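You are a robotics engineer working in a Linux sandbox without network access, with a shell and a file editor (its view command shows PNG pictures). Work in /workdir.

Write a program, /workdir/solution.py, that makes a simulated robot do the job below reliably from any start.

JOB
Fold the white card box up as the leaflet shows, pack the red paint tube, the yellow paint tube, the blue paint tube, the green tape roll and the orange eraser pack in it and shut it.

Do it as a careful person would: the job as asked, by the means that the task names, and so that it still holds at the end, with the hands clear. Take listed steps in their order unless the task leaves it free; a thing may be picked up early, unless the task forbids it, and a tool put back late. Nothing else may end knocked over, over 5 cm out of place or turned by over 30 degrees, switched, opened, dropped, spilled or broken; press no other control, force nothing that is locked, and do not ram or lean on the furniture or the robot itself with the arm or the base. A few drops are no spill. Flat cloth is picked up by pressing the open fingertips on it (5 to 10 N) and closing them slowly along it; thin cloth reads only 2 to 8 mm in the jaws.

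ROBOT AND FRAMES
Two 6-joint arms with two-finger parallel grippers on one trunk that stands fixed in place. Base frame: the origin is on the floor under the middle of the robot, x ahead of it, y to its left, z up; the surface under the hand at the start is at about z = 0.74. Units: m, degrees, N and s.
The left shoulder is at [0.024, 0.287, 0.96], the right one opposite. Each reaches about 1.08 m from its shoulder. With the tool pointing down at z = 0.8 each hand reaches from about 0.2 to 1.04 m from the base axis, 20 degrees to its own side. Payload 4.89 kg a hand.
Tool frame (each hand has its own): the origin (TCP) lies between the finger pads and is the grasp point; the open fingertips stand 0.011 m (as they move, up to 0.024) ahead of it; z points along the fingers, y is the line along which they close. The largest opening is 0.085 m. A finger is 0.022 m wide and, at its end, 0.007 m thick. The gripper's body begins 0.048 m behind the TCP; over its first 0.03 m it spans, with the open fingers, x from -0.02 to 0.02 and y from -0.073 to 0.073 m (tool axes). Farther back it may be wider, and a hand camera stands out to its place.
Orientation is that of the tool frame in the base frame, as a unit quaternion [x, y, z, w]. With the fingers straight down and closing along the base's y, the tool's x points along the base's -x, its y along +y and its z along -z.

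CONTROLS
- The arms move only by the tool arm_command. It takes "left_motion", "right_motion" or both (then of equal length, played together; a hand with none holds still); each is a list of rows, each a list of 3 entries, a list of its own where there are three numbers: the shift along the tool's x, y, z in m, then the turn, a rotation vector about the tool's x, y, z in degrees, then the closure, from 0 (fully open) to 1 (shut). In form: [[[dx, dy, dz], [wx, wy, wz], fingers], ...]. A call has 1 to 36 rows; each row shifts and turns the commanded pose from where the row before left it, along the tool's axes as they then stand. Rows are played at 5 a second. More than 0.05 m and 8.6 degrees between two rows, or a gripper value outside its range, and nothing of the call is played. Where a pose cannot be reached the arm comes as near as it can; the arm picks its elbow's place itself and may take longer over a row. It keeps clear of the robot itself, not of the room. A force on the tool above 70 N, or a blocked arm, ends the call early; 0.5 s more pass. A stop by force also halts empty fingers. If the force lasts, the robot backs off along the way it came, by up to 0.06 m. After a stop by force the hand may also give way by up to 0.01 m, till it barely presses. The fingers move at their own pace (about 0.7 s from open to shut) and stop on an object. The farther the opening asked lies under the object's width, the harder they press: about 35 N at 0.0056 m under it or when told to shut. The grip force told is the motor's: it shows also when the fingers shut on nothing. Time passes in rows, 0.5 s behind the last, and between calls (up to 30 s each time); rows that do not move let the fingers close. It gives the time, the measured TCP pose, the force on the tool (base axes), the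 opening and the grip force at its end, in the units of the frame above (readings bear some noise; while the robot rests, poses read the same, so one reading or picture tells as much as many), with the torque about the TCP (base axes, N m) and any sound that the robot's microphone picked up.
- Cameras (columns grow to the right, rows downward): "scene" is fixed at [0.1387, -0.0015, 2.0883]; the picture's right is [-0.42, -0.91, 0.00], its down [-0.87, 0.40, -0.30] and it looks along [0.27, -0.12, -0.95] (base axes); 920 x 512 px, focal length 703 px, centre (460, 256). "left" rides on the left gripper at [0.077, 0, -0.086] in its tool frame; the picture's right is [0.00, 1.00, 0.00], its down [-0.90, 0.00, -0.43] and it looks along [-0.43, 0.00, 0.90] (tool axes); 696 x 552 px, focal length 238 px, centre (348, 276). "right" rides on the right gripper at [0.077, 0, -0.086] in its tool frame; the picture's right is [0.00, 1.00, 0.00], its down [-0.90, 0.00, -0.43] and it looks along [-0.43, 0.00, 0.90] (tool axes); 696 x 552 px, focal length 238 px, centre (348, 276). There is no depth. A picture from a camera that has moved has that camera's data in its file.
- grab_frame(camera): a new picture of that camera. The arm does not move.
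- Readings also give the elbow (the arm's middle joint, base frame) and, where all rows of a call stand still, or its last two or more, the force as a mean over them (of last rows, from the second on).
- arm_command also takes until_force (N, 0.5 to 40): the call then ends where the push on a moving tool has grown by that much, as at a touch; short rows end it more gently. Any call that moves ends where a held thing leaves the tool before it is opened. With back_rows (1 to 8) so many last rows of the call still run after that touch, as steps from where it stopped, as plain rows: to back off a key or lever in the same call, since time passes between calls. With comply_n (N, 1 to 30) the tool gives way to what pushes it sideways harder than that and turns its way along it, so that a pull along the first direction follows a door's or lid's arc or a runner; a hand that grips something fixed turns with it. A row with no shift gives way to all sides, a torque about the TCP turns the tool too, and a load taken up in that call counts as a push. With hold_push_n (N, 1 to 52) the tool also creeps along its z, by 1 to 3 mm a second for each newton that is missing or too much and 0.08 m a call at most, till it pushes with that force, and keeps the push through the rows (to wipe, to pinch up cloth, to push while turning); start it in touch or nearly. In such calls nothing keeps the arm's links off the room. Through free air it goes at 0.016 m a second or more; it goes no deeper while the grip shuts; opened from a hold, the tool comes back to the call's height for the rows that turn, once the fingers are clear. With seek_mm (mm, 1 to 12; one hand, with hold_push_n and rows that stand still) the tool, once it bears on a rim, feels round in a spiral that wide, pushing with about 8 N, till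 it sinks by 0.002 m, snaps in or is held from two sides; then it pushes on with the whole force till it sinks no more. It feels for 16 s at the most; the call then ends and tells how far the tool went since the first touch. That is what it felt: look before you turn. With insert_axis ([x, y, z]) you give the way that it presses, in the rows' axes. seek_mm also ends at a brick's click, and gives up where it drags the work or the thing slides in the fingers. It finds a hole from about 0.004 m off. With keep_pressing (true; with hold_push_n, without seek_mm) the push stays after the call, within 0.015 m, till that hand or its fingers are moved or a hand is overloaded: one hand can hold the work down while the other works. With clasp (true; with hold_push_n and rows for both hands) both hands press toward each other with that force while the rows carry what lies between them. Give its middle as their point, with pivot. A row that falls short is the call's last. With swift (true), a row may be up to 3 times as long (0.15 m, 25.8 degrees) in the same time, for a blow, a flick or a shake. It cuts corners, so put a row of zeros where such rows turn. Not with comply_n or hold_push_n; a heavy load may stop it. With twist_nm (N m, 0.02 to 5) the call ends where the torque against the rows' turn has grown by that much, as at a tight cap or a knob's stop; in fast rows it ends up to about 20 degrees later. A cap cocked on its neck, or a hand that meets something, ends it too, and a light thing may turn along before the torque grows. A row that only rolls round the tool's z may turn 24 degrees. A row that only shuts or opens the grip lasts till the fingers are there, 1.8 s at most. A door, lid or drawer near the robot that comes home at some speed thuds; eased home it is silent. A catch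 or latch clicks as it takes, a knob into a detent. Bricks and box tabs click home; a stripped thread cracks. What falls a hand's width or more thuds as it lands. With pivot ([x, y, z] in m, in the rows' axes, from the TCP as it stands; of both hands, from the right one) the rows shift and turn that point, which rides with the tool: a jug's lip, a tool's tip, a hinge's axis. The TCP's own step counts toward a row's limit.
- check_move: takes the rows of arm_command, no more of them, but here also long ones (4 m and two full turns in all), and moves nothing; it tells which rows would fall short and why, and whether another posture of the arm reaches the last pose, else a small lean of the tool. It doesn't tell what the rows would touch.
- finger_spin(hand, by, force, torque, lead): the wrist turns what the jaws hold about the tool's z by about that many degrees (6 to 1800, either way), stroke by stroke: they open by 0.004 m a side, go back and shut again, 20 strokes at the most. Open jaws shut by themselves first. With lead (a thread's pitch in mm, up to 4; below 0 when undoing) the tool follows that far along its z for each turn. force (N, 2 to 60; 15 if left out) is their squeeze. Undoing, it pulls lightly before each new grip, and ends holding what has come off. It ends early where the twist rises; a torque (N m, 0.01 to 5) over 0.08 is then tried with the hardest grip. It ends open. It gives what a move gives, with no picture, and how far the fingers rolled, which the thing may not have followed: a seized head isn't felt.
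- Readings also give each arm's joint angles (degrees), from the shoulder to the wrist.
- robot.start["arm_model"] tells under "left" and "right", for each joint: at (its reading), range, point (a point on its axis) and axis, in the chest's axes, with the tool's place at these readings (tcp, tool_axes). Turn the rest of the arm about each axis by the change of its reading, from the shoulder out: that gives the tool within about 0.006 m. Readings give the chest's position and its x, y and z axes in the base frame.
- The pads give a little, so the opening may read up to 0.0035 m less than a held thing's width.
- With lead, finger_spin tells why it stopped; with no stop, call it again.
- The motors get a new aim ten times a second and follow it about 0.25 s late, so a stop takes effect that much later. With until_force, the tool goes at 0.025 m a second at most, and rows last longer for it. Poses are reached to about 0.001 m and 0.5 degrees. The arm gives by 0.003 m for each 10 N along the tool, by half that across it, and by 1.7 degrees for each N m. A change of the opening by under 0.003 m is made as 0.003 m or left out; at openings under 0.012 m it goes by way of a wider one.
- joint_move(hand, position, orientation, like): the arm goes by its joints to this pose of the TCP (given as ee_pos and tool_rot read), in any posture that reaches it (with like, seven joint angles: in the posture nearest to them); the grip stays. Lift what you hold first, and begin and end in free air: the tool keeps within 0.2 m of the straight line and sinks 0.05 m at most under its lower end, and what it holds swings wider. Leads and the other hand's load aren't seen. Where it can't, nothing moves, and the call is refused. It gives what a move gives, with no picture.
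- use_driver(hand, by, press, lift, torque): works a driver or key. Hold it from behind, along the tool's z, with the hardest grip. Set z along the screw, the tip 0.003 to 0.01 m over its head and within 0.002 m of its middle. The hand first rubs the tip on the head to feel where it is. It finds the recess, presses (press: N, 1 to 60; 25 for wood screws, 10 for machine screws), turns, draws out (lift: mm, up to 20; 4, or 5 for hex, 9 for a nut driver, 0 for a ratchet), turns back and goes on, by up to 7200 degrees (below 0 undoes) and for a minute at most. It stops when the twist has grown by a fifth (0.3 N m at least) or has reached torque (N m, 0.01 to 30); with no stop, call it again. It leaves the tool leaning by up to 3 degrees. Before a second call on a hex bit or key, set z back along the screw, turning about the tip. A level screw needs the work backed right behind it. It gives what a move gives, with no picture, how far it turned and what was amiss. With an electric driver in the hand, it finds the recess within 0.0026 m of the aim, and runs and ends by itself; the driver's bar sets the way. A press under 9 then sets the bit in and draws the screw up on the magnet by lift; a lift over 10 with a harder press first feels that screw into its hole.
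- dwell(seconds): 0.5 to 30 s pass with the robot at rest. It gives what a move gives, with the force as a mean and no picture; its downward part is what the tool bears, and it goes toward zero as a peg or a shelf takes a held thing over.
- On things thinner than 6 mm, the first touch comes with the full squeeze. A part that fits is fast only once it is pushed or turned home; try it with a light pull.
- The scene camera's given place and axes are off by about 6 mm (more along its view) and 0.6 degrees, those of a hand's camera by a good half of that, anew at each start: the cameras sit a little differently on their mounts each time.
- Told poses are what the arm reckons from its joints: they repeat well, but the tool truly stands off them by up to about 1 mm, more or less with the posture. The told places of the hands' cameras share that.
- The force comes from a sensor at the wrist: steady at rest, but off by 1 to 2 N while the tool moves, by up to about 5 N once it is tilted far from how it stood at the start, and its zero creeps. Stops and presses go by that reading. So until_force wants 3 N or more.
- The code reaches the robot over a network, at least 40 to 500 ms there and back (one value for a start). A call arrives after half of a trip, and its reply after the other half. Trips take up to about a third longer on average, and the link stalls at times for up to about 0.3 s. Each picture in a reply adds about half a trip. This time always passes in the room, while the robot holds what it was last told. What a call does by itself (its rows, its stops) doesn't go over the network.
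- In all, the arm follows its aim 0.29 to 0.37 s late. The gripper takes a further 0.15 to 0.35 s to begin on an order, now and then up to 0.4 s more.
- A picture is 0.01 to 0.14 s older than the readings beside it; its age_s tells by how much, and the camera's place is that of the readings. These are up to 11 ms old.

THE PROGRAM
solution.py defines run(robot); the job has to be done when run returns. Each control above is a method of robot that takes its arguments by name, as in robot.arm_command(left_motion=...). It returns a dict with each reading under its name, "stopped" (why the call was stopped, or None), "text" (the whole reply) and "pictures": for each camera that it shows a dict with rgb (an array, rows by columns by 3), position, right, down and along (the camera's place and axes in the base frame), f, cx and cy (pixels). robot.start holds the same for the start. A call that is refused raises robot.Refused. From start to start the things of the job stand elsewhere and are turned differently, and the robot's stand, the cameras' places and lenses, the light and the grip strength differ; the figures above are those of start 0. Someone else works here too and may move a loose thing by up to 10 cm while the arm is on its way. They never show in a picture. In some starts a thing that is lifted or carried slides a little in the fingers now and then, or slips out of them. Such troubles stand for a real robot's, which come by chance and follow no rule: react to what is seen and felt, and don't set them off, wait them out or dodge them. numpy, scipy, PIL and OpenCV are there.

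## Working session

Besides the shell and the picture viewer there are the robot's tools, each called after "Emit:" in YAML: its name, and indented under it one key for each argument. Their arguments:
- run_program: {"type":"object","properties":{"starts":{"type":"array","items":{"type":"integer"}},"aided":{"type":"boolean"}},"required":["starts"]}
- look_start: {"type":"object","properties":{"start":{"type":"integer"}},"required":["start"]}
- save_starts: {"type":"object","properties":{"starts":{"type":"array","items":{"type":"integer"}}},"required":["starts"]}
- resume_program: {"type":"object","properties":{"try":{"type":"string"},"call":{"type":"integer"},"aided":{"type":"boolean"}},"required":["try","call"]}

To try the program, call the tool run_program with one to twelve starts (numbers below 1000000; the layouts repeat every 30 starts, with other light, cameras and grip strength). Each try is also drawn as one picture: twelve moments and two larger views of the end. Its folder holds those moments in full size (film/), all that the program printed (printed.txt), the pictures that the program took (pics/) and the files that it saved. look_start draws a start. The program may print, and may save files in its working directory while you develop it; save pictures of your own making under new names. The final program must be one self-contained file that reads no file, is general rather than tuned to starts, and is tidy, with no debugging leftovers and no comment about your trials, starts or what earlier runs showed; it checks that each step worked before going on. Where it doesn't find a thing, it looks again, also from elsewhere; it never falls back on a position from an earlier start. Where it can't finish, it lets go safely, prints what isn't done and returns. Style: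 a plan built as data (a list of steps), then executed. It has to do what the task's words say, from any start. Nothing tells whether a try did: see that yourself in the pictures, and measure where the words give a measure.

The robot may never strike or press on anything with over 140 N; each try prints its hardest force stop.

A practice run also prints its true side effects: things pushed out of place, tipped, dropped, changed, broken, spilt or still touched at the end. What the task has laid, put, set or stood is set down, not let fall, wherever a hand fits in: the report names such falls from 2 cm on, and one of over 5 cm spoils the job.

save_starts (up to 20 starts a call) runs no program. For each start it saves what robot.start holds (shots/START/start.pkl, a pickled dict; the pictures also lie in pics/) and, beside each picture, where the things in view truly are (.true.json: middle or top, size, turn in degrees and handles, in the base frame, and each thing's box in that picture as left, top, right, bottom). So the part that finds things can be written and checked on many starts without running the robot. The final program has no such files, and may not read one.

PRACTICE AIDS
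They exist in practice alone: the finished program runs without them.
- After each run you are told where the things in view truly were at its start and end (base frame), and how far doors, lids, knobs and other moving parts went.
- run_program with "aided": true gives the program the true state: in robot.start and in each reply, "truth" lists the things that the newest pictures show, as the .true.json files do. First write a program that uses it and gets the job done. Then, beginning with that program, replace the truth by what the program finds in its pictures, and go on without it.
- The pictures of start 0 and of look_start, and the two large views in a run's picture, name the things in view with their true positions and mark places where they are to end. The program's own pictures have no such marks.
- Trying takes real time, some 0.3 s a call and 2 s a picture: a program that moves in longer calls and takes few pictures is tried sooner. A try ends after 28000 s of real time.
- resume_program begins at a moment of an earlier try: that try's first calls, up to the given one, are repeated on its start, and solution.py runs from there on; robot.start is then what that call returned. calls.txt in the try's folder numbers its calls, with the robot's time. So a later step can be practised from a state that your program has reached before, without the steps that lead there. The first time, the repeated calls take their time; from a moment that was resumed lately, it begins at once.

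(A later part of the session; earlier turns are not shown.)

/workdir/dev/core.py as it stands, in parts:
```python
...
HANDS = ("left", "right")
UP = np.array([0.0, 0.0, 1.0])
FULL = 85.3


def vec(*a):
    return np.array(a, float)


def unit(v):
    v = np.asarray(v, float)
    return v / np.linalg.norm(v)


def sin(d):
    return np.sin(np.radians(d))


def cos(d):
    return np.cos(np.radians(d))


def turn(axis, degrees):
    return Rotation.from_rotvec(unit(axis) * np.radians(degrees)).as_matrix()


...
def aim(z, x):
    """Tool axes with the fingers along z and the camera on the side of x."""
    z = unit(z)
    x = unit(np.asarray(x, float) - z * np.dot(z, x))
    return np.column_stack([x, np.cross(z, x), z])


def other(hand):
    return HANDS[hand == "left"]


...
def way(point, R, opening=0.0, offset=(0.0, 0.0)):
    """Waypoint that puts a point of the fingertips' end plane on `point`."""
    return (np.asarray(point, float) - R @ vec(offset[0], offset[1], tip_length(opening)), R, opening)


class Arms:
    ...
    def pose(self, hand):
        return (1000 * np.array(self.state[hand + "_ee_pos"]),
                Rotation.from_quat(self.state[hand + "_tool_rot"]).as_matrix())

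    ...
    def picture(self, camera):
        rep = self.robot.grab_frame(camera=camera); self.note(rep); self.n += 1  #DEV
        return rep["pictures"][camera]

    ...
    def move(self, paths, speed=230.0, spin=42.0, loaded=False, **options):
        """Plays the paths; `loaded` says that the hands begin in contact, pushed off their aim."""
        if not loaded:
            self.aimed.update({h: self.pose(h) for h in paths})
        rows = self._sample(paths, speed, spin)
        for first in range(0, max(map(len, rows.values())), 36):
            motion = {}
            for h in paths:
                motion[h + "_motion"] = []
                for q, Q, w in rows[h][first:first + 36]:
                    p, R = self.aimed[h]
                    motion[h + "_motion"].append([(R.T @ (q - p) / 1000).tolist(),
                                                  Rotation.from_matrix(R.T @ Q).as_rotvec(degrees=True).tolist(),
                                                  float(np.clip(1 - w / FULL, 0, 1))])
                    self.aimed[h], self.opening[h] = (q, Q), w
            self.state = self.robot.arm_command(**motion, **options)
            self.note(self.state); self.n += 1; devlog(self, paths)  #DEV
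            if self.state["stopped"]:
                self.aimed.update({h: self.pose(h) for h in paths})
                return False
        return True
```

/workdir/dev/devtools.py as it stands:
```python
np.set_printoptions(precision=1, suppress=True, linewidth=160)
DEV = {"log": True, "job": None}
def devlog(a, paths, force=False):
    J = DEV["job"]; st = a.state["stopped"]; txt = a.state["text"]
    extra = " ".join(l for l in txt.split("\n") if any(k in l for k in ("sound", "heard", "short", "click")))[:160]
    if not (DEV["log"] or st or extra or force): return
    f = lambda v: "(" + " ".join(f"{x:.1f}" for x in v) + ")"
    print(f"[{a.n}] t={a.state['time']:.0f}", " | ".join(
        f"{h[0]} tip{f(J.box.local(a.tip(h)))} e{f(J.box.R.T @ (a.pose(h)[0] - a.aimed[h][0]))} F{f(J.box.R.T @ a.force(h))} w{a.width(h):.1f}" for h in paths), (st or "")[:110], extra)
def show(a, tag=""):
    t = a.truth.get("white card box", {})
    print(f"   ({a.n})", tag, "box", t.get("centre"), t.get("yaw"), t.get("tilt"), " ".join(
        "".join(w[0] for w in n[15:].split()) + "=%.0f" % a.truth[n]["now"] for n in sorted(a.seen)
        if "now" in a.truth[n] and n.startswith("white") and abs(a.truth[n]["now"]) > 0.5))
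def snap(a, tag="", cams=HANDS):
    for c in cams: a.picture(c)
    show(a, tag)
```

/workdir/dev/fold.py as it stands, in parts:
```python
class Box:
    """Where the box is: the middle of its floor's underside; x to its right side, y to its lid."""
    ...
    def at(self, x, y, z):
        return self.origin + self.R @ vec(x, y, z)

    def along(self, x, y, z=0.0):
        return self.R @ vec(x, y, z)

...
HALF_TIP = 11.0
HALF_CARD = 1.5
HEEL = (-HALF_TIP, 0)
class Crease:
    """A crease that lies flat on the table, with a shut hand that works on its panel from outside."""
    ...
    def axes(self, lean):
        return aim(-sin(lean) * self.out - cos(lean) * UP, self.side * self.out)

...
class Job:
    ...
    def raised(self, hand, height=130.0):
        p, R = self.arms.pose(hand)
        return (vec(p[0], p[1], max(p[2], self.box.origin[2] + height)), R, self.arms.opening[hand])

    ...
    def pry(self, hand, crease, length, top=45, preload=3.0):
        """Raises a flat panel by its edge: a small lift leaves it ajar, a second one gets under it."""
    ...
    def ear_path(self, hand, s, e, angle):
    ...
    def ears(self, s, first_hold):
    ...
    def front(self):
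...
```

```bash
cd /workdir; cat dev/fold.py; echo ------; cat dev/e3.py; echo -----; cat dev/mont.py; ls runs; ls runs/015_start8 runs/015_start8/pics
```

```text
class Box:
    """Where the box is: the middle of its floor's underside; x to its right side, y to its lid."""

    def __init__(self, origin, yaw):
        self.origin, self.yaw, self.R = np.asarray(origin, float), yaw, turn(UP, yaw)

    def at(self, x, y, z):
        return self.origin + self.R @ vec(x, y, z)

    def along(self, x, y, z=0.0):
        return self.R @ vec(x, y, z)

    def local(self, p):
        return self.R.T @ (np.asarray(p) - self.origin)


HALF_TIP = 11.0
HALF_CARD = 1.5
HEEL = (-HALF_TIP, 0)


class Crease:
    """A crease that lies flat on the table, with a shut hand that works on its panel from outside."""

    def __init__(self, hand, hinge, out):
        self.hinge, self.out = hinge, out
        self.side = 1 if out @ (own_side(hand) + vec(-1, 0, 0)) > 0 else -1

    def axes(self, lean):
        return aim(-sin(lean) * self.out - cos(lean) * UP, self.side * self.out)

    def corner(self, reach, height, lean=0.0):
        return way(self.hinge + reach * self.out + height * UP, self.axes(lean), 0.0, (-self.side * HALF_TIP, 0))

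    def on_panel(self, angle, radius, lean):
        return self.corner(radius * cos(angle) + HALF_CARD * sin(angle),
                           radius * sin(angle) - HALF_CARD * cos(angle), lean)


class Job:
    def __init__(self, robot):
        self.arms = Arms(robot)
        self.box = None
        self.holding = None
        DEV["job"] = self  #DEV

    def locate(self):
        t = self.arms.truth["white card box"]
        self.box = Box([t["centre"][0] * 1000, t["centre"][1] * 1000, 740.0], t["yaw"])

    def hold_axes(self, hand):
        away = self.box.along(-1 if hand == 'left' else 1, 0)
        return aim(-sin(35) * away - cos(35) * UP, -away)

    def raised(self, hand, height=130.0):
        p, R = self.arms.pose(hand)
        return (vec(p[0], p[1], max(p[2], self.box.origin[2] + height)), R, self.arms.opening[hand])

    def hold(self, hand, spot, ready):
        """`hand` comes to press the card down at `spot`, while the other one goes to `ready`."""
        arms, R = self.arms, self.hold_axes(hand)
        spot = self.box.at(*spot, 0)
        arms.move({h: [self.raised(h)] for h in HANDS}, loaded=True)
        arms.move({hand: [way(spot + 110 * UP, R, 0, HEEL), way(spot + 12 * UP, R, 0, HEEL)], other(hand): [ready, ready]})
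        arms.move({hand: [way(spot - 6 * UP, R, 0, HEEL)]}, speed=30)

    def pry(self, hand, crease, length, top=45, preload=3.0):
        """Raises a flat panel by its edge: a small lift leaves it ajar, a second one gets under it."""
        arms = self.arms
        radius = length - preload
        engage = [crease.corner(length + 5, 2), crease.corner(length + 4, -2), crease.corner(radius, -2)]
        arms.move({hand: [crease.corner(length + 6, 60), crease.corner(length + 6, 6)]})
        first = np.degrees(9.0 / length)
        arc = [crease.on_panel(a, radius, a) for a in np.linspace(0, first, 5)[1:]]
        arms.move({hand: engage + arc}, speed=20)
        show(arms, "first")  #DEV
        arms.move({hand: arc[-2::-1] + [crease.corner(length + 4, 1)]}, speed=25, loaded=True)
        show(arms, "ajar")  #DEV
        arc = [crease.on_panel(a, radius, min(a, 20)) for a in np.arange(3, top + 1, 3)]
        arms.move({hand: engage[1:] + arc}, speed=25)
        show(arms, "second")  #DEV

    def overfold(self, hand, crease, radius, angle, seconds=6):
        arms = self.arms
        arc = [crease.on_panel(a, radius, np.clip(160 - a, 0, 20)) for a in np.linspace(70, angle, 12)]
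        arms.move({hand: arc}, speed=40, loaded=True)
        show(arms, "reached"); devlog(arms, [hand], True)  #DEV
        arms.wait(seconds)
        devlog(arms, [hand], True)  #DEV
        show(arms, "over")  #DEV
        arms.move({hand: arc[::-2] + [crease.on_panel(55, radius + 25, 20), crease.corner(radius + 15, 75, 10)]}, speed=60, loaded=True)

    def side(self, s):
        out = self.box.along(s, 0)
        hand = "left" if out[1] > 0 else "right"
        crease = Crease(hand, self.box.at(s * 96.5, 0, HALF_CARD), out)
        self.hold(other(hand), (-s * 25, 0), crease.corner(51, 100))
        snap(self.arms)  #DEV
        self.pry(hand, crease, 45)
        self.overfold(hand, crease, 39, 162)
        show(self.arms, "rest")  #DEV

    def ear_path(self, hand, s, e, angle):
        box, lean = self.box, 88.0
        up = box.along(s * cos(lean), 0, sin(lean))
        inward = box.along(-s * sin(lean), 0, cos(lean))
        flat = box.along(0, e)
        hinge = box.at(s * 96.5, e * 65.6, HALF_CARD) + 20 * up
        R = Crease(hand, hinge, box.along(s, 0)).axes(90 - lean)

        def pushing(a, gap=0.0, radius=33.0):
            normal = cos(a) * inward - sin(a) * flat
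            thick = HALF_TIP * abs(cos(a)) + 10 * abs(sin(a))
            return way(hinge + radius * (cos(a) * flat + sin(a) * inward) - (HALF_CARD + thick + gap) * normal, R)
        above = lambda w: (w[0] + 45 * up, w[1], w[2])
        start = pushing(-45, 6)
        return ([above(start), start], [pushing(a) for a in np.linspace(-45, angle, 20)],
                [pushing(a) for a in np.linspace(angle, 70, 7)[1:]] + [above(pushing(70))])

    def ears(self, s, first_hold):
        hand = "left" if self.box.along(s, 0)[1] > 0 else "right"
        for e, angle in ((1, 162), (-1, 160)):
            approach, sweep, back = self.ear_path(hand, s, e, angle)
            if first_hold and e == 1:
                self.hold(other(hand), (-s * 25, 0), (approach[0][0] + 30 * UP, *approach[0][1:]))
            self.arms.move({hand: approach})
            self.arms.move({hand: sweep}, speed=60)
            self.arms.wait(5)
            snap(self.arms, "ear over")  #DEV
            self.arms.move({hand: back}, speed=80, loaded=True)
            show(self.arms, "ear rest")  #DEV

    def front(self):
        arms, box = self.arms, self.box
        out = box.along(0, -1)
        hand = "left" if out[1] > 0.3 else "right"
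        crease = Crease(hand, box.at(0, -69, HALF_CARD), out)
        self.hold(other(hand), (5, 35), crease.corner(101, 100))
        snap(self.arms)  #DEV
        self.pry(hand, crease, 95.3, top=48, preload=4.0)
        for a, r in ((55, 86), (62, 82), (70, 80), (80, 80), (90, 80)):
            arms.move({hand: [crease.on_panel(a, r, 20)]}, speed=40, loaded=True)
            show(arms, a)  #DEV
        snap(self.arms)  #DEV
        self.roll_over(hand, crease)

    def roll_over(self, hand, crease):
        arms, box = self.arms, self.box
        top = Crease(hand, box.at(0, -69, 46.8), box.along(0, -1))
        for a in (100, 115, 130, 145, 160, 175):
            arms.move({hand: [top.on_panel(a, 34, np.clip(165 - a, 0, 20))]}, speed=40, loaded=True)
            show(arms, a)  #DEV
        snap(self.arms)  #DEV
------
def run(robot):
    J=Job(robot); J.locate(); DEV['log']=False
    J.side(1); J.side(-1)
    DEV['log']=True
    J.ears(-1,False); J.ears(1,True)
    snap(J.arms,'end')
-----
import sys,glob
from PIL import Image
# usage: mont.py RUNPREFIX i j k ... (indices into sorted pics; f3 = film frame 3) [s=scale]
d=glob.glob(f'/workdir/runs/{sys.argv[1]}_*')[0]
P=sorted(glob.glob(d+'/pics/*.png')); F=sorted(glob.glob(d+'/film/*.png'))
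sc=1.0; cols=2; fs=[]
for a in sys.argv[2:]:
    if a.startswith('s='): sc=float(a[2:])
    elif a.startswith('c='): cols=int(a[2:])
    elif a[0]=='f': fs.append(F[int(a[1:])])
    else: fs.append(P[int(a)])
ims=[Image.open(f).convert('RGB') for f in fs]; ims=[i.resize((int(i.width*sc),int(i.height*sc)),Image.LANCZOS) for i in ims]
w=max(i.width for i in ims); h=max(i.height for i in ims); cols=min(cols,len(ims))
W=Image.new('RGB',(w*cols,h*((len(ims)+cols-1)//cols)))
for k,i in enumerate(ims): W.paste(i,((k%cols)*w,(k//cols)*h))
W.save('/workdir/pics/m.png'); print([f.split('/')[-1] for f in fs],len(P))
003_start2
004_start8
005_start8
006_start8
007_start8
008_start8
009_start8
010_start8
011_start8
012_start8
013_start8
014_start8
015_start8
runs/015_start8:
calls.txt
film
film.png
pics
printed.txt
solution.py

runs/015_start8/pics:
000_left.json
000_left.png
000_right.json
000_right.png
000_scene.json
000_scene.png
005_left.json
005_left.png
006_right.json
006_right.png
021_left.json
021_left.png
022_right.json
022_right.png
038_left.json
038_left.png
039_right.json
039_right.png
046_left.json
046_left.png
047_right.json
047_right.png
058_left.json
058_left.png
059_right.json
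059_right.png
065_left.json
065_left.png
066_right.json
066_right.png
068_left.json
068_left.png
069_right.json
069_right.png
```

```bash
cd /workdir; cat runs/015_start8/printed.txt; python3 dev/mont.py 015 9 10 11 12 s=0.9 c=2
```

```text
   (5)  box [0.532, -0.017, 0.741] -93.0 0 
   (7) first box [0.532, -0.016, 0.741] -93.0 0 rs=9
   (8) ajar box [0.532, -0.016, 0.741] -93.0 0 rs=1
   (9) second box [0.532, -0.016, 0.741] -93.0 0 rs=42
   (10) reached box [0.532, -0.016, 0.741] -93.0 0 rbe=-30 rfe=-30 rs=148
[10] t=20 r tip(74.9 0.6 22.0) e(3.8 0.6 7.0) F(15.6 -3.5 19.7) w0.0  
[11] t=27 r tip(71.9 0.7 17.1) e(0.9 0.7 2.1) F(5.0 0.2 5.9) w0.0  
   (11) over box [0.533, -0.016, 0.741] -93.0 0 rbe=-68 rfe=-68 rs=158
   (12) rest box [0.533, -0.016, 0.741] -93.0 0 rbe=-37 rfe=-37 rs=92
   (17)  box [0.533, -0.015, 0.741] -93.0 0 rbe=-37 rfe=-37 rs=92
   (19) first box [0.533, -0.016, 0.741] -93.0 0 ls=9 rbe=-37 rfe=-37 rs=92
   (20) ajar box [0.533, -0.016, 0.741] -93.0 0 ls=1 rbe=-37 rfe=-37 rs=92
   (21) second box [0.533, -0.016, 0.741] -93.0 0 ls=42 rbe=-37 rfe=-37 rs=92
   (22) reached box [0.533, -0.016, 0.741] -93.0 0 lbe=-30 lfe=-30 ls=148 rbe=-37 rfe=-37 rs=92
[22] t=53 l tip(-74.7 0.9 22.8) e(-3.7 0.9 7.8) F(-15.5 -4.5 19.0) w0.0  
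[23] t=59 l tip(-71.9 0.9 17.7) e(-1.0 0.8 2.7) F(-5.0 0.1 5.5) w0.0  
   (23) over box [0.533, -0.016, 0.741] -93.0 0 lbe=-68 lfe=-68 ls=158 rbe=-37 rfe=-37 rs=92
   (24) rest box [0.533, -0.016, 0.741] -93.0 0 lbe=-37 lfe=-37 ls=92 rbe=-37 rfe=-37 rs=92
[25] t=64 l tip(-136.5 72.2 20.0) e(-0.2 -0.8 -0.1) F(-0.4 -0.3 -0.5) w0.0  
[26] t=69 l tip(-72.2 39.7 21.6) e(0.6 0.8 -0.7) F(0.5 0.4 -0.3) w0.0  
   (29) ear over box [0.533, -0.017, 0.741] -93.0 0 lbe=160 lfe=-37 ls=84 rbe=-37 rfe=-37 rs=92
[30] t=77 l tip(-73.3 90.7 66.5) e(-0.5 -0.0 -0.8) F(-0.8 0.7 -1.3) w0.0  
   (30) ear rest box [0.533, -0.017, 0.741] -93.0 0 lbe=94 ls=84 rbe=-37 rfe=-37 rs=92
[31] t=79 l tip(-136.5 -72.9 21.2) e(-0.2 0.3 1.1) F(-0.8 -0.3 -0.3) w0.0  
[32] t=84 l tip(-71.3 -39.7 21.2) e(0.3 0.1 -1.2) F(0.1 -0.9 0.0) w0.0  
   (35) ear over box [0.55, -0.018, 0.741] -104.0 0 lfe=105 ls=89 rbe=-37 rfe=-37 rs=92
[36] t=92 l tip(-72.1 -90.4 66.3) e(0.8 0.2 -1.0) F(-0.6 -0.2 -0.4) w0.0  
   (36) ear rest box [0.549, -0.018, 0.741] -104.0 0 lbe=94 lfe=60 rbe=-37 rfe=-37 rs=92
[37] t=93 l tip(-71.6 -90.0 105.2) e(0.4 0.4 -0.8) F(-1.0 -0.4 -0.7) w0.0 | r tip(17.2 4.9 110.5) e(0.4 0.1 0.1) F(-0.2 -0.7 -0.5) w0.0  
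[38] t=96 l tip(-49.5 -59.1 110.1) e(-25.1 -52.6 94.6) F(-0.2 0.2 -0.3) w0.0 | r tip(60.4 36.0 105.7) e(-68.2 -43.4 7.4) F(0.0 -0.8 0.1) w0.0  right hand out of reach, approached as far as the arm can: row 9 (row 9: joint 6 at its end (1 is at the shoulder); short by 0.004 m and 8.0 degrees)
[39] t=101 l tip(-17.2 -1.4 8.9) e(-1.3 -1.2 8.5) F(-4.3 -9.4 23.7) w0.0  
[40] t=102 r tip(62.2 36.0 105.3) e(-64.9 -43.4 82.0) F(0.1 -0.5 0.1) w0.0  right hand out of reach, approached as far as the arm can: row 1 (row 1: joint 6 at its end (1 is at the shoulder); short by 0.005 m and 8.0 degrees)
[41] t=103 r tip(64.0 37.0 104.9) e(0.6 -8.1 79.4) F(-0.3 -0.4 0.0) w0.0  right hand out of reach, approached as far as the arm can: row 1 (row 1: joint 6 at its end (1 is at the shoulder); short by 0.007 m and 8.0 degrees)
   (44) ear over box [0.55, -0.019, 0.741] -104.0 0 lbe=94 lfe=60 ls=89 rbe=-37 rs=92
[45] t=110 r tip(60.6 27.0 104.3) e(-2.9 -69.9 33.8) F(0.4 -0.1 -0.7) w0.0  right hand out of reach, approached as far as the arm can: row 2 (row 2: joint 6 at its end (1 is at the shoulder); short by 0.011 m and 1.0 degrees)
   (45) ear rest box [0.55, -0.019, 0.741] -104.0 0 lbe=94 lfe=60 ls=89 rbe=-37 rs=92
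[46] t=111 r tip(62.0 27.5 103.9) e(-65.0 94.5 80.7) F(-0.2 -0.5 0.2) w0.0  right hand out of reach, approached as far as the arm can: row 1 (row 1: joint 6 at its end (1 is at the shoulder); short by 0.008 m and 8.0 degrees)
[47] t=112 r tip(64.4 27.3 103.2) e(2.1 61.0 77.7) F(-0.1 -0.2 0.0) w0.0  right hand out of reach, approached as far as the arm can: row 1 (row 1: joint 6 at its end (1 is at the shoulder); short by 0.009 m and 8.0 degrees)
   (50) ear over box [0.55, -0.019, 0.741] -104.0 0 lbe=94 lfe=60 ls=89 rbe=-37 rs=92
[51] t=120 r tip(126.3 37.9 127.8) e(62.8 122.5 57.4) F(-0.1 -0.5 -0.8) w0.0  
   (51) ear rest box [0.55, -0.019, 0.741] -104.0 0 lbe=94 lfe=60 ls=89 rbe=-37 rs=92
   (53) end box [0.55, -0.019, 0.741] -104.0 0 lbe=94 lfe=60 ls=89 rbe=-37 rs=92
['046_left.png', '047_right.png', '058_left.png', '059_right.png'] 17
```

View /workdir/pics/m.png

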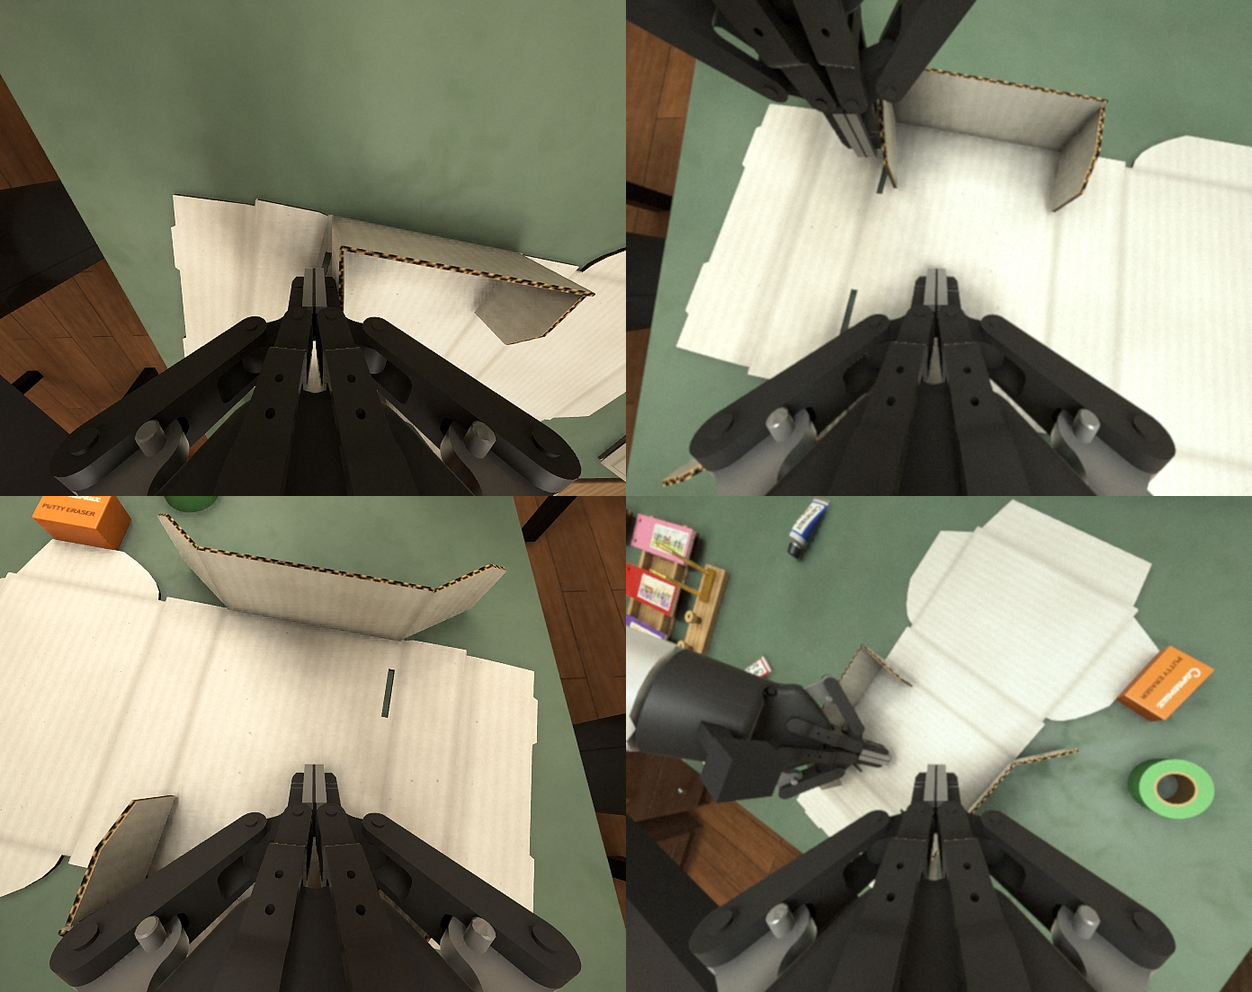

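```bash
cd /workdir; sed -n 25,40p runs/015_start8/calls.txt | cut -c1-300; cat > dev/e4.py <<'EOF'
def run(robot):
    J=Job(robot); a=J.arms
    J.box=Box([533,-16.5,740.],-93.0)
    a.opening={h:0.0 for h in HANDS}
    print(robot.start['text'])
    approach, sweep, back = J.ear_path('left', -1, -1, 160)
    a.move({'left':approach}); devlog(a,HANDS,True)
    a.picture('right')
    DEV['log']=False
    for i in range(1,20,2):
        a.move({'left':sweep[i-1:i+1]},speed=60,loaded=True); devlog(a,HANDS,True); show(a,i)
    snap(a,'end')
EOF
cd dev; cat core.py devtools.py fold.py e4.py > ../solution.py
```

```text
25 64.0 s arm_command
26 68.7 s arm_command
27 74.2 s dwell
28 74.3 s grab_frame
29 74.5 s grab_frame
30 77.0 s arm_command
31 78.8 s arm_command
32 83.5 s arm_command
33 89.1 s dwell
34 89.2 s grab_frame
35 89.3 s grab_frame
36 91.9 s arm_command
37 93.2 s arm_command
38 95.7 s arm_command
39 100.8 s arm_command
40 101.8 s arm_command
```

Emit:
resume_program:
  try: "015_start8"
  call: 30
  aided: true

```text
start 8: the program ran to its end; ended at 91 s after 14 calls; force stops 0; side effects: kit box is still touched; kit box left front ear is still touched; picture: runs/016_start8/film.png
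truly, at the start (base frame, m): white card box middle [0.532, -0.016, 0.741], turned -93.0 degrees; red paint tube middle [0.536, 0.268, 0.75], turned 150.0 degrees; white card box inside top [0.533, -0.016, 0.743], turned -93.0 degrees; yellow paint tube middle [0.399, 0.303, 0.75], turned -117.0 degrees; blue paint tube middle [0.766, 0.25, 0.75], turned 175.0 degrees; green tape roll middle [0.626, -0.249, 0.749], turned -163.0 degrees; orange eraser pack middle [0.704, -0.205, 0.749], turned 163.0 degrees; brass post bar middle [0.642, 0.412, 0.778], turned -90.0 degrees; leather washer middle [0.585, 0.412, 0.758], turned 90.0 degrees; white card box right lid wing middle [0.707, -0.134, 0.741], turned to 0.0 degrees (shut 90.0, open 0.0); white card box right back ear middle [0.617, -0.14, 0.741], turned to 0.0 degrees (shut 90.0, open 0.0); leather washer middle [0.535, 0.412, 0.758], turned 90.0 degrees; fittings board middle [0.545, 0.412, 0.749], turned -90.0 degrees; white card box left back ear middle [0.629, 0.098, 0.741], turned to 0.0 degrees (shut 90.0, open 0.0); brass thumb nut middle [0.485, 0.412, 0.754], turned 90.0 degrees; white card box left side middle [0.538, 0.103, 0.741], turned to 0.0 degrees (shut 90.0, open 0.0)
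truly, at the end (base frame, m): white card box middle [0.551, -0.017, 0.741], turned -104.0 degrees; red paint tube middle [0.536, 0.268, 0.75], turned 150.0 degrees; white card box inside top [0.552, -0.018, 0.743], turned -104.0 degrees; yellow paint tube middle [0.399, 0.303, 0.75], turned -117.0 degrees; blue paint tube middle [0.766, 0.25, 0.75], turned 175.0 degrees; green tape roll middle [0.626, -0.249, 0.749], turned -163.0 degrees; orange eraser pack middle [0.703, -0.208, 0.749], turned 166.0 degrees; white card box left front ear middle [0.513, 0.064, 0.765], turned to 108.0 degrees (shut 90.0, open 0.0); white card box right side middle [0.527, -0.11, 0.764], turned to 91.9 degrees (shut 90.0, open 0.0); white card box front wall middle [0.462, 0.005, 0.742], turned to 0.0 degrees (shut 90.0, open 0.0); white card box left side middle [0.575, 0.076, 0.764], turned to 88.9 degrees (shut 90.0, open 0.0); white card box wall top middle [0.437, 0.012, 0.742], turned to 0.0 degrees (shut 90.0, open 0.0); white card box inner wall middle [0.412, 0.018, 0.742], turned to 0.0 degrees (shut 90.0, open 0.0); white card box back wall middle [0.64, -0.04, 0.742], turned to 0.0 degrees (shut 90.0, open 0.0); white card box right front ear middle [0.437, -0.105, 0.765], turned to -37.1 degrees (shut 90.0, open 0.0); white card box right back ear middle [0.606, -0.146, 0.764], turned to -37.2 degrees (shut 90.0, open 0.0)
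truly, parts that move: white card box right lid wing turns from 90 (shut) to 0 (open) degrees: 0 at the start, 0 to 0 on the way, 0 at the end; white card box right back ear turns from 90 (shut) to 0 (open) degrees: 0 at the start, -68.4 to 0 on the way, -37.2 at the end; white card box left back ear turns from 90 (shut) to 0 (open) degrees: 0 at the start, -68.2 to 160.7 on the way, 93.9 at the end; white card box left side turns from 90 (shut) to 0 (open) degrees: 0 at the start, 0 to 157.5 on the way, 88.9 at the end; white card box front wall turns from 90 (shut) to 0 (open) degrees: -0 at the start, -0 to 0.2 on the way, 0 at the end; white card box back wall turns from 90 (shut) to 0 (open) degrees: -0 at the start, -0 to 0.1 on the way, 0 at the end; white card box wall top turns from 90 (shut) to 0 (open) degrees: -0 at the start, -0 to -0 on the way, 0 at the end; white card box right side turns from 90 (shut) to 0 (open) degrees: 0 at the start, 0 to 157.5 on the way, 91.9 at the end
.0, 0.0001], [-0.0005, -0.0001, 1.0]]
[1] t=80 l tip(-136.8 -71.6 20.3) e(-0.5 1.6 0.2) F(-0.1 -0.1 0.0) w0.0  
[1] t=80 l tip(-136.8 -71.6 20.3) e(-0.5 1.6 0.2) F(-0.1 -0.1 0.0) w0.0 | r tip(17.2 0.3 8.7) e(-0.1 -0.0 0.0) F(4.8 -3.4 22.2) w0.0  
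[3] t=81 l tip(-129.6 -82.4 20.6) e(-0.4 1.4 0.2) F(-0.5 0.6 -0.4) w0.0 | r tip(17.2 0.3 8.7) e(-0.1 -0.0 0.0) F(4.9 -3.2 22.1) w0.0  
   (3) 1 box [0.533, -0.017, 0.741] -93.0 0 lbe=94 lfe=-34 ls=84 rbe=-37 rfe=-37 rs=92
[4] t=82 l tip(-119.2 -92.9 21.1) e(-0.7 1.8 0.4) F(-1.1 0.5 -0.4) w0.0 | r tip(17.2 0.3 8.7) e(-0.1 -0.0 0.0) F(4.7 -3.2 22.1) w0.0  
   (4) 3 box [0.533, -0.017, 0.741] -93.0 0 lbe=94 lfe=-14 ls=87 rbe=-37 rfe=-37 rs=92
[5] t=83 l tip(-107.2 -99.0 21.5) e(-1.3 1.4 0.3) F(-1.4 -0.1 -0.2) w0.0 | r tip(17.1 0.3 8.7) e(-0.2 -0.0 0.0) F(4.6 -3.1 22.0) w0.0  
   (5) 5 box [0.533, -0.017, 0.741] -93.0 0 lbe=94 lfe=5 ls=88 rbe=-37 rfe=-37 rs=92
[6] t=84 l tip(-94.7 -101.0 21.9) e(-0.4 1.2 0.3) F(-1.1 -0.1 -0.5) w0.0 | r tip(17.1 0.4 8.7) e(-0.2 0.1 0.0) F(4.7 -3.0 22.4) w0.0  
   (6) 7 box [0.533, -0.017, 0.741] -93.0 0 lbe=94 lfe=26 ls=88 rbe=-37 rs=92
[7] t=86 l tip(-82.1 -98.1 21.8) e(-1.1 0.6 -0.2) F(-2.2 -0.6 -0.7) w0.0 | r tip(17.1 0.4 8.7) e(-0.2 0.1 0.0) F(4.7 -2.9 22.2) w0.0  
   (7) 9 box [0.533, -0.017, 0.741] -93.0 0 lbe=94 lfe=46 ls=92 rbe=-37 rs=92
[8] t=87 l tip(-70.0 -87.3 22.5) e(-0.5 1.3 0.1) F(-1.4 -1.0 -0.7) w0.0 | r tip(17.1 0.4 8.7) e(-0.2 0.1 0.0) F(4.8 -3.4 22.4) w0.0  
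   (8) 11 box [0.533, -0.017, 0.741] -93.0 0 lbe=94 lfe=75 ls=92 rbe=-37 rs=92
[9] t=88 l tip(-64.4 -75.2 22.7) e(-1.2 -0.0 0.0) F(-3.0 -6.2 0.4) w0.0 | r tip(16.9 0.8 8.7) e(-0.4 0.5 0.0) F(4.1 -1.4 22.0) w0.0  
   (9) 13 box [0.534, -0.017, 0.741] -94.0 0 lbe=94 lfe=94 ls=92 rbe=-37 rs=92
[10] t=89 l tip(-62.0 -66.4 23.2) e(-1.2 -1.7 0.5) F(-4.2 -11.2 3.1) w0.0 | r tip(17.1 3.2 8.8) e(-0.2 2.7 0.1) F(3.4 4.7 20.3) w0.0  
   (10) 15 box [0.54, -0.017, 0.741] -97.0 0 lfe=94 ls=92 rbe=-37 rfe=-37 rs=92
[11] t=90 l tip(-64.1 -54.4 24.2) e(-1.0 -2.4 1.5) F(-2.5 -13.7 4.7) w0.0 | r tip(16.5 4.8 8.6) e(-0.8 4.2 -0.1) F(1.7 9.5 18.9) w0.0  
   (11) 17 box [0.547, -0.018, 0.741] -102.0 0 lfe=94 ls=92 rbe=-37 rfe=-37 rs=92
[12] t=91 l tip(-71.8 -37.8 22.0) e(-0.2 2.1 -0.4) F(-0.4 -0.7 -0.1) w0.0 | r tip(16.0 4.5 8.6) e(-1.2 3.9 -0.1) F(0.4 8.4 19.1) w0.0  
   (12) 19 box [0.551, -0.018, 0.741] -104.0 0 lfe=108 ls=89 rbe=-37 rfe=-37 rs=92
   (14) end box [0.551, -0.018, 0.741] -104.0 0 lfe=108 ls=89 rbe=-37 rfe=-37 rs=92
```

```bash
cd /workdir
python3 - <<'EOF'
import re
s=open('dev/core.py').read()
s=s.replace('''            if self.state["stopped"]:
''','''            if self.state["stopped"] or "short by" in self.state["text"]:
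''')
s+='''
    def roll(self, hand, p, R):
        """How far the camera stands round from facing its shoulder; the wrist ends near 175 degrees."""
        home = SHOULDER[hand] - p[:2]
        x = Rotation.align_vectors([-UP], [R[:, 2]])[0].apply(R[:, 0])
        return np.degrees(np.arctan2(home[0] * x[1] - home[1] * x[0], home @ x[:2]))

    def route(self, hand, goal):
        """Two waypoints to `goal` that turn the wrist the way that it can go."""
        (p, R), (q, Q, w) = self.pose(hand), goal
        middle = (p + q) / 2
        home = vec(*(SHOULDER[hand] - middle[:2]), 0)
        roll = (self.roll(hand, p, R) + self.roll(hand, q, Q)) / 2
        return [(middle, aim(R[:, 2] + Q[:, 2], turn(UP, roll) @ home), w), goal]
'''
s=s.replace('''FULL = 85.3
''','''FULL = 85.3
SHOULDER = {"left": np.array([24.0, 287.0]), "right": np.array([24.0, -287.0])}
''')
open('dev/core.py','w').write(s)

s=open('dev/fold.py').read()
a=s.index('    def hold_axes'); b=s.index('    def pry')
s=s[:a]+'''    def raised(self, hand, height=130.0):
        p, R = self.arms.pose(hand)
        return (vec(p[0], p[1], max(p[2], self.box.origin[2] + height)), R, self.arms.opening[hand])

    def hold(self, hand, spot, ready, away=None):
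        """`hand` comes to press the card down at `spot`, while the other one goes to `ready`."""
        arms = self.arms
        away = unit(self.box.along(*(away or (-1 if hand == "left" else 1, 0))))
        R = aim(-sin(35) * away - cos(35) * UP, -away)
        spot = self.box.at(*spot, 0)
        arms.move({h: [self.raised(h)] for h in HANDS}, loaded=True)
        arms.move({hand: arms.route(hand, way(spot + 110 * UP, R, 0, HEEL)) + [way(spot + 12 * UP, R, 0, HEEL)],
                   other(hand): arms.route(other(hand), ready)})
        arms.move({hand: [way(spot - 6 * UP, R, 0, HEEL)]}, speed=30)

'''+s[b:]
a=s.index('    def ear_path'); b=s.index('    def ears')
s=s[:a]+'''    def ear_path(self, hand, s, e, angle):
        box = self.box
        flat = box.along(0, e)
        R = Crease(hand, box.origin, box.along(s, 0)).axes(5)

        def pushing(a, gap=0.0, radius=33.0):
            lean = np.interp(a, (40, 85, 120), (90, 78, 82))
            up = box.along(s * cos(lean), 0, sin(lean))
            inward = box.along(-s * sin(lean), 0, cos(lean))
            hinge = box.at(s * 96.5, e * 65.6, HALF_CARD) + 16 * up
            normal = cos(a) * inward - sin(a) * flat
            thick = HALF_TIP * abs(cos(a)) + 8 * abs(sin(a))
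            return way(hinge + radius * (cos(a) * flat + sin(a) * inward) - (HALF_CARD + thick + gap) * normal, R)
        above = lambda w: (w[0] + 48 * UP, w[1], w[2])
        start = pushing(-45, 6)
        return ([above(start), start], [pushing(a) for a in np.linspace(-45, angle, 20)],
                [pushing(a) for a in np.linspace(angle, 70, 7)[1:]] + [above(pushing(70))])

'''+s[b:]
s=s.replace("for e, angle in ((1, 162), (-1, 160)):","for e, angle in ((1, 162), (-1, 154)):")
open('dev/fold.py','w').write(s)
EOF
cat > dev/e4.py <<'EOF'
def run(robot):
    J=Job(robot); a=J.arms
    J.box=Box([533,-16.5,740.],-93.0)
    a.opening={h:0.0 for h in HANDS}
    a.picture('right')
    J.ears(-1,False); J.ears(1,True)
    snap(a,'end')
EOF
cd dev; cat core.py devtools.py fold.py e4.py > ../solution.py
```

```text
(no output)
```

Emit:
resume_program:
  try: "015_start8"
  call: 24
  aided: true

```text
start 8: the program ran to its end; ended at 131 s after 30 calls; force stops 0; side effects: kit box is still touched; picture: runs/017_start8/film.png
truly, at the start (base frame, m): white card box middle [0.532, -0.016, 0.741], turned -93.0 degrees; red paint tube middle [0.536, 0.268, 0.75], turned 150.0 degrees; white card box inside top [0.533, -0.016, 0.743], turned -93.0 degrees; yellow paint tube middle [0.399, 0.303, 0.75], turned -117.0 degrees; blue paint tube middle [0.766, 0.25, 0.75], turned 175.0 degrees; green tape roll middle [0.626, -0.249, 0.749], turned -163.0 degrees; orange eraser pack middle [0.704, -0.205, 0.749], turned 163.0 degrees; brass post bar middle [0.642, 0.412, 0.778], turned -90.0 degrees; leather washer middle [0.585, 0.412, 0.758], turned 90.0 degrees; white card box right lid wing middle [0.707, -0.134, 0.741], turned to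 0.0 degrees (shut 90.0, open 0.0); white card box right back ear middle [0.617, -0.14, 0.741], turned to 0.0 degrees (shut 90.0, open 0.0); leather washer middle [0.535, 0.412, 0.758], turned 90.0 degrees; fittings board middle [0.545, 0.412, 0.749], turned -90.0 degrees; white card box left back ear middle [0.629, 0.098, 0.741], turned to 0.0 degrees (shut 90.0, open 0.0); brass thumb nut middle [0.485, 0.412, 0.754], turned 90.0 degrees; white card box left side middle [0.538, 0.103, 0.741], turned to 0.0 degrees (shut 90.0, open 0.0)
truly, at the end (base frame, m): white card box middle [0.534, -0.016, 0.741], turned -93.0 degrees; red paint tube middle [0.536, 0.268, 0.75], turned 150.0 degrees; white card box inside top [0.536, -0.016, 0.743], turned -93.0 degrees; yellow paint tube middle [0.399, 0.303, 0.75], turned -117.0 degrees; blue paint tube middle [0.766, 0.25, 0.75], turned 175.0 degrees; green tape roll middle [0.626, -0.249, 0.749], turned -163.0 degrees; orange eraser pack middle [0.704, -0.205, 0.749], turned 163.0 degrees; white card box left side middle [0.539, 0.083, 0.764], turned to 83.4 degrees (shut 90.0, open 0.0); white card box right front ear middle [0.465, -0.083, 0.767], turned to 89.6 degrees (shut 90.0, open 0.0); white card box left front ear middle [0.472, 0.058, 0.767], turned to 89.0 degrees (shut 90.0, open 0.0); white card box left back ear middle [0.602, 0.054, 0.767], turned to 94.3 degrees (shut 90.0, open 0.0); white card box front wall middle [0.443, -0.011, 0.742], turned to 0.0 degrees (shut 90.0, open 0.0); white card box back wall middle [0.626, -0.021, 0.741], turned to 0.0 degrees (shut 90.0, open 0.0); white card box right side middle [0.529, -0.115, 0.764], turned to 83.3 degrees (shut 90.0, open 0.0); white card box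 wall top middle [0.417, -0.01, 0.742], turned to -0.0 degrees (shut 90.0, open 0.0); white card box right back ear middle [0.594, -0.093, 0.767], turned to 95.4 degrees (shut 90.0, open 0.0)
truly, parts that move: white card box right lid wing turns from 90 (shut) to 0 (open) degrees: 0 at the start, 0 to 0 on the way, 0 at the end; white card box right back ear turns from 90 (shut) to 0 (open) degrees: 0 at the start, -68.4 to 162.6 on the way, 95.4 at the end; white card box left back ear turns from 90 (shut) to 0 (open) degrees: 0 at the start, -68.2 to 161 on the way, 94.3 at the end; white card box left side turns from 90 (shut) to 0 (open) degrees: 0 at the start, 0 to 157.5 on the way, 83.4 at the end; white card box front wall turns from 90 (shut) to 0 (open) degrees: -0 at the start, -0 to -0 on the way, 0 at the end; white card box back wall turns from 90 (shut) to 0 (open) degrees: -0 at the start, -0 to -0 on the way, 0 at the end; white card box wall top turns from 90 (shut) to 0 (open) degrees: -0 at the start, -0 to -0 on the way, -0 at the end; white card box right side turns from 90 (shut) to 0 (open) degrees: 0 at the start, 0 to 157.5 on the way, 83.3 at the end
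[2] t=64 l tip(-134.7 73.8 17.2) e(-0.0 -0.3 -0.3) F(-0.7 -0.3 0.2) w0.0  
[3] t=69 l tip(-74.9 38.5 20.2) e(0.2 -0.1 -0.5) F(0.1 0.6 -0.2) w0.0  
   (6) ear over box [0.533, -0.016, 0.741] -93.0 0 lbe=161 lfe=-37 ls=84 rbe=-37 rfe=-37 rs=92
[7] t=77 l tip(-73.2 88.7 68.5) e(-0.8 -0.1 -0.6) F(-0.2 -0.1 -0.4) w0.0  
   (7) ear rest box [0.533, -0.016, 0.741] -93.0 0 lbe=94 ls=83 rbe=-37 rfe=-37 rs=92
[8] t=79 l tip(-134.0 -74.2 17.1) e(0.6 0.0 -0.4) F(-0.7 0.7 0.4) w0.0  
[9] t=84 l tip(-70.8 -42.5 21.5) e(0.3 -0.1 0.3) F(0.3 -1.1 0.3) w0.0  
   (12) ear over box [0.534, -0.016, 0.741] -93.0 0 lbe=94 lfe=152 ls=85 rbe=-37 rfe=-37 rs=92
[13] t=92 l tip(-72.6 -89.6 68.9) e(-0.4 -0.8 -0.2) F(0.1 0.4 -0.3) w0.0  
   (13) ear rest box [0.534, -0.016, 0.741] -93.0 0 lbe=94 lfe=89 ls=83 rbe=-37 rfe=-37 rs=92
[14] t=94 l tip(-72.8 -89.6 105.9) e(-0.2 -0.0 -0.2) F(-0.5 -0.0 -0.8) w0.0 | r tip(14.7 0.1 102.5) e(-1.6 -0.4 -7.8) F(0.4 -0.7 -0.4) w0.0  
[15] t=100 l tip(-15.1 0.3 19.2) e(0.8 0.3 0.8) F(-0.6 -0.0 1.6) w0.0 | r tip(134.8 74.4 94.9) e(0.3 0.2 -0.6) F(-0.0 0.4 -0.5) w0.0  
[16] t=101 l tip(-16.0 -0.2 8.7) e(-0.1 -0.3 8.3) F(-1.3 -5.2 22.6) w0.0  
[17] t=102 r tip(134.6 73.8 17.2) e(-0.0 -0.4 -0.3) F(-0.2 0.3 0.3) w0.0  
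[18] t=107 r tip(75.2 39.4 20.9) e(0.2 0.8 0.2) F(-0.4 0.4 -0.3) w0.0  
   (21) ear over box [0.534, -0.016, 0.741] -93.0 0 lbe=94 lfe=89 ls=83 rbe=162 rfe=-37 rs=83
[22] t=115 r tip(72.1 88.9 68.8) e(-0.3 0.1 -0.3) F(0.4 0.0 -0.5) w0.0  
   (22) ear rest box [0.534, -0.016, 0.741] -93.0 0 lbe=94 lfe=89 ls=83 rbe=95 rs=83
[23] t=117 r tip(135.4 -73.9 17.1) e(0.6 0.1 -0.4) F(0.3 -0.2 0.7) w0.0  
[24] t=122 r tip(71.0 -42.7 21.1) e(-0.1 -0.2 -0.1) F(-0.7 -0.9 0.3) w0.0  
   (27) ear over box [0.534, -0.016, 0.741] -93.0 0 lbe=94 lfe=89 ls=83 rbe=95 rfe=153 rs=84
[28] t=130 r tip(72.5 -88.5 68.7) e(0.2 0.4 -0.4) F(0.1 -0.5 -1.2) w0.0  
   (28) ear rest box [0.534, -0.016, 0.741] -93.0 0 lbe=94 lfe=89 ls=83 rbe=95 rfe=90 rs=83
   (30) end box [0.534, -0.016, 0.741] -93.0 0 lbe=94 lfe=89 ls=83 rbe=95 rfe=90 rs=83
```

```bash
cd /workdir
tail -3 runs/017_start8/calls.txt
python3 - <<'EOF'
s=open('dev/fold.py').read()
a=s.index('class Crease'); b=s.index('class Job')
s=s[:a]+'''class Crease:
    """A crease with a shut hand that works on its panel from outside; `camera` is the tool's x."""

    def __init__(self, hinge, out, camera):
        self.hinge, self.out, self.upright = hinge, out, aim(-UP, camera)
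        self.nose = -(self.upright.T @ out)[:2] * (HALF_TIP, FINGER)

    def axes(self, lean):
        return turn(np.cross(UP, self.out), lean) @ self.upright

    def corner(self, reach, height, lean=0.0):
        return way(self.hinge + reach * self.out + height * UP, self.axes(lean), 0.0, self.nose)

    def on_panel(self, angle, radius, lean):
        return self.corner(radius * cos(angle) + HALF_CARD * sin(angle),
                           radius * sin(angle) - HALF_CARD * cos(angle), lean)


'''+s[b:]
s=s.replace("HALF_CARD = 1.5\n","FINGER = 7.0\nHALF_CARD = 1.5\n")
s=s.replace("Crease(hand, self.box.at(s * 96.5, 0, HALF_CARD), out)","Crease(self.box.at(s * 96.5, 0, HALF_CARD), out, out)")
s=s.replace("Crease(hand, box.origin, box.along(s, 0)).axes(5)","Crease(box.origin, box.along(s, 0), box.along(s, 0)).axes(5)")
s=s.replace("def hold(self, hand, spot, ready, away=None):","def hold(self, hand, spot, ready, away=None, lean=35):")
s=s.replace("R = aim(-sin(35) * away - cos(35) * UP, -away)","R = aim(-sin(lean) * away - cos(lean) * UP, -away)")
a=s.index('    def front')
s=s[:a]+'''    def front(self):
        arms, box = self.arms, self.box
        hand, x = "right", 24
        crease = Crease(box.at(x, -69, HALF_CARD), box.along(0, -1), box.along(1, 0))
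        self.hold(other(hand), (-42, 10), crease.corner(101, 100), (-0.4, 1), 25)
        snap(self.arms)  #DEV
        self.pry(hand, crease, 95.3, top=48, preload=4.0)
        for a, r in ((55, 86), (62, 82), (70, 80), (80, 80), (90, 80)):
            arms.move({hand: [crease.on_panel(a, r, 20 if a < 80 else 10)]}, speed=40, loaded=True)
            show(arms, a)  #DEV
        snap(self.arms)  #DEV
        self.roll_over(hand, crease, x)

    def roll_over(self, hand, crease, x):
        arms, box = self.arms, self.box

        def on_inner(a, r=30.0):
            return (-67 + 6.1 * sin(a / 2) + r * sin(a) - HALF_CARD * cos(a),
                    46.8 + 6.1 * cos(a / 2) + r * cos(a) + HALF_CARD * sin(a))
        for a in (15, 30, 45, 60, 72, 84):
            y, z = on_inner(a)
            arms.move({hand: [crease.corner(-69 - y, z - HALF_CARD, 0)]}, speed=30, loaded=True)
            show(arms, a)  #DEV
        snap(self.arms)  #DEV
        inner = y - FINGER
        jaws = lambda pad, z, w: way(box.at(x, pad - w / 2, z), crease.upright, w)
        arms.move({hand: [jaws(inner, z, w) for w in np.linspace(0, 36, 10)]}, speed=30, loaded=True)
        snap(self.arms, "open")  #DEV
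        for z in (45, 35, 27, 20):
            arms.move({hand: [jaws(inner, z, 36)]}, speed=30, loaded=True)
            show(arms, z)  #DEV
        snap(self.arms, "down")  #DEV
        for w in (30, 25, 20, 16, 12, 9):
            arms.move({hand: [jaws(-70.5 + w, 20, w)] * 3}, speed=30, loaded=True)
            show(arms, w); print(arms.state[hand + "_finger_force"])  #DEV
        snap(self.arms, "pinched")  #DEV
'''
open('dev/fold.py','w').write(s)
EOF
cat > dev/e4.py <<'EOF'
def run(robot):
    J=Job(robot); a=J.arms
    J.box=Box([534,-16.,740.],-93.0)
    a.opening={h:0.0 for h in HANDS}
    J.front()
EOF
cd dev; cat core.py devtools.py fold.py e4.py > ../solution.py
```

```text
52 130.4 s arm_command
53 130.5 s grab_frame
54 130.6 s grab_frame
```

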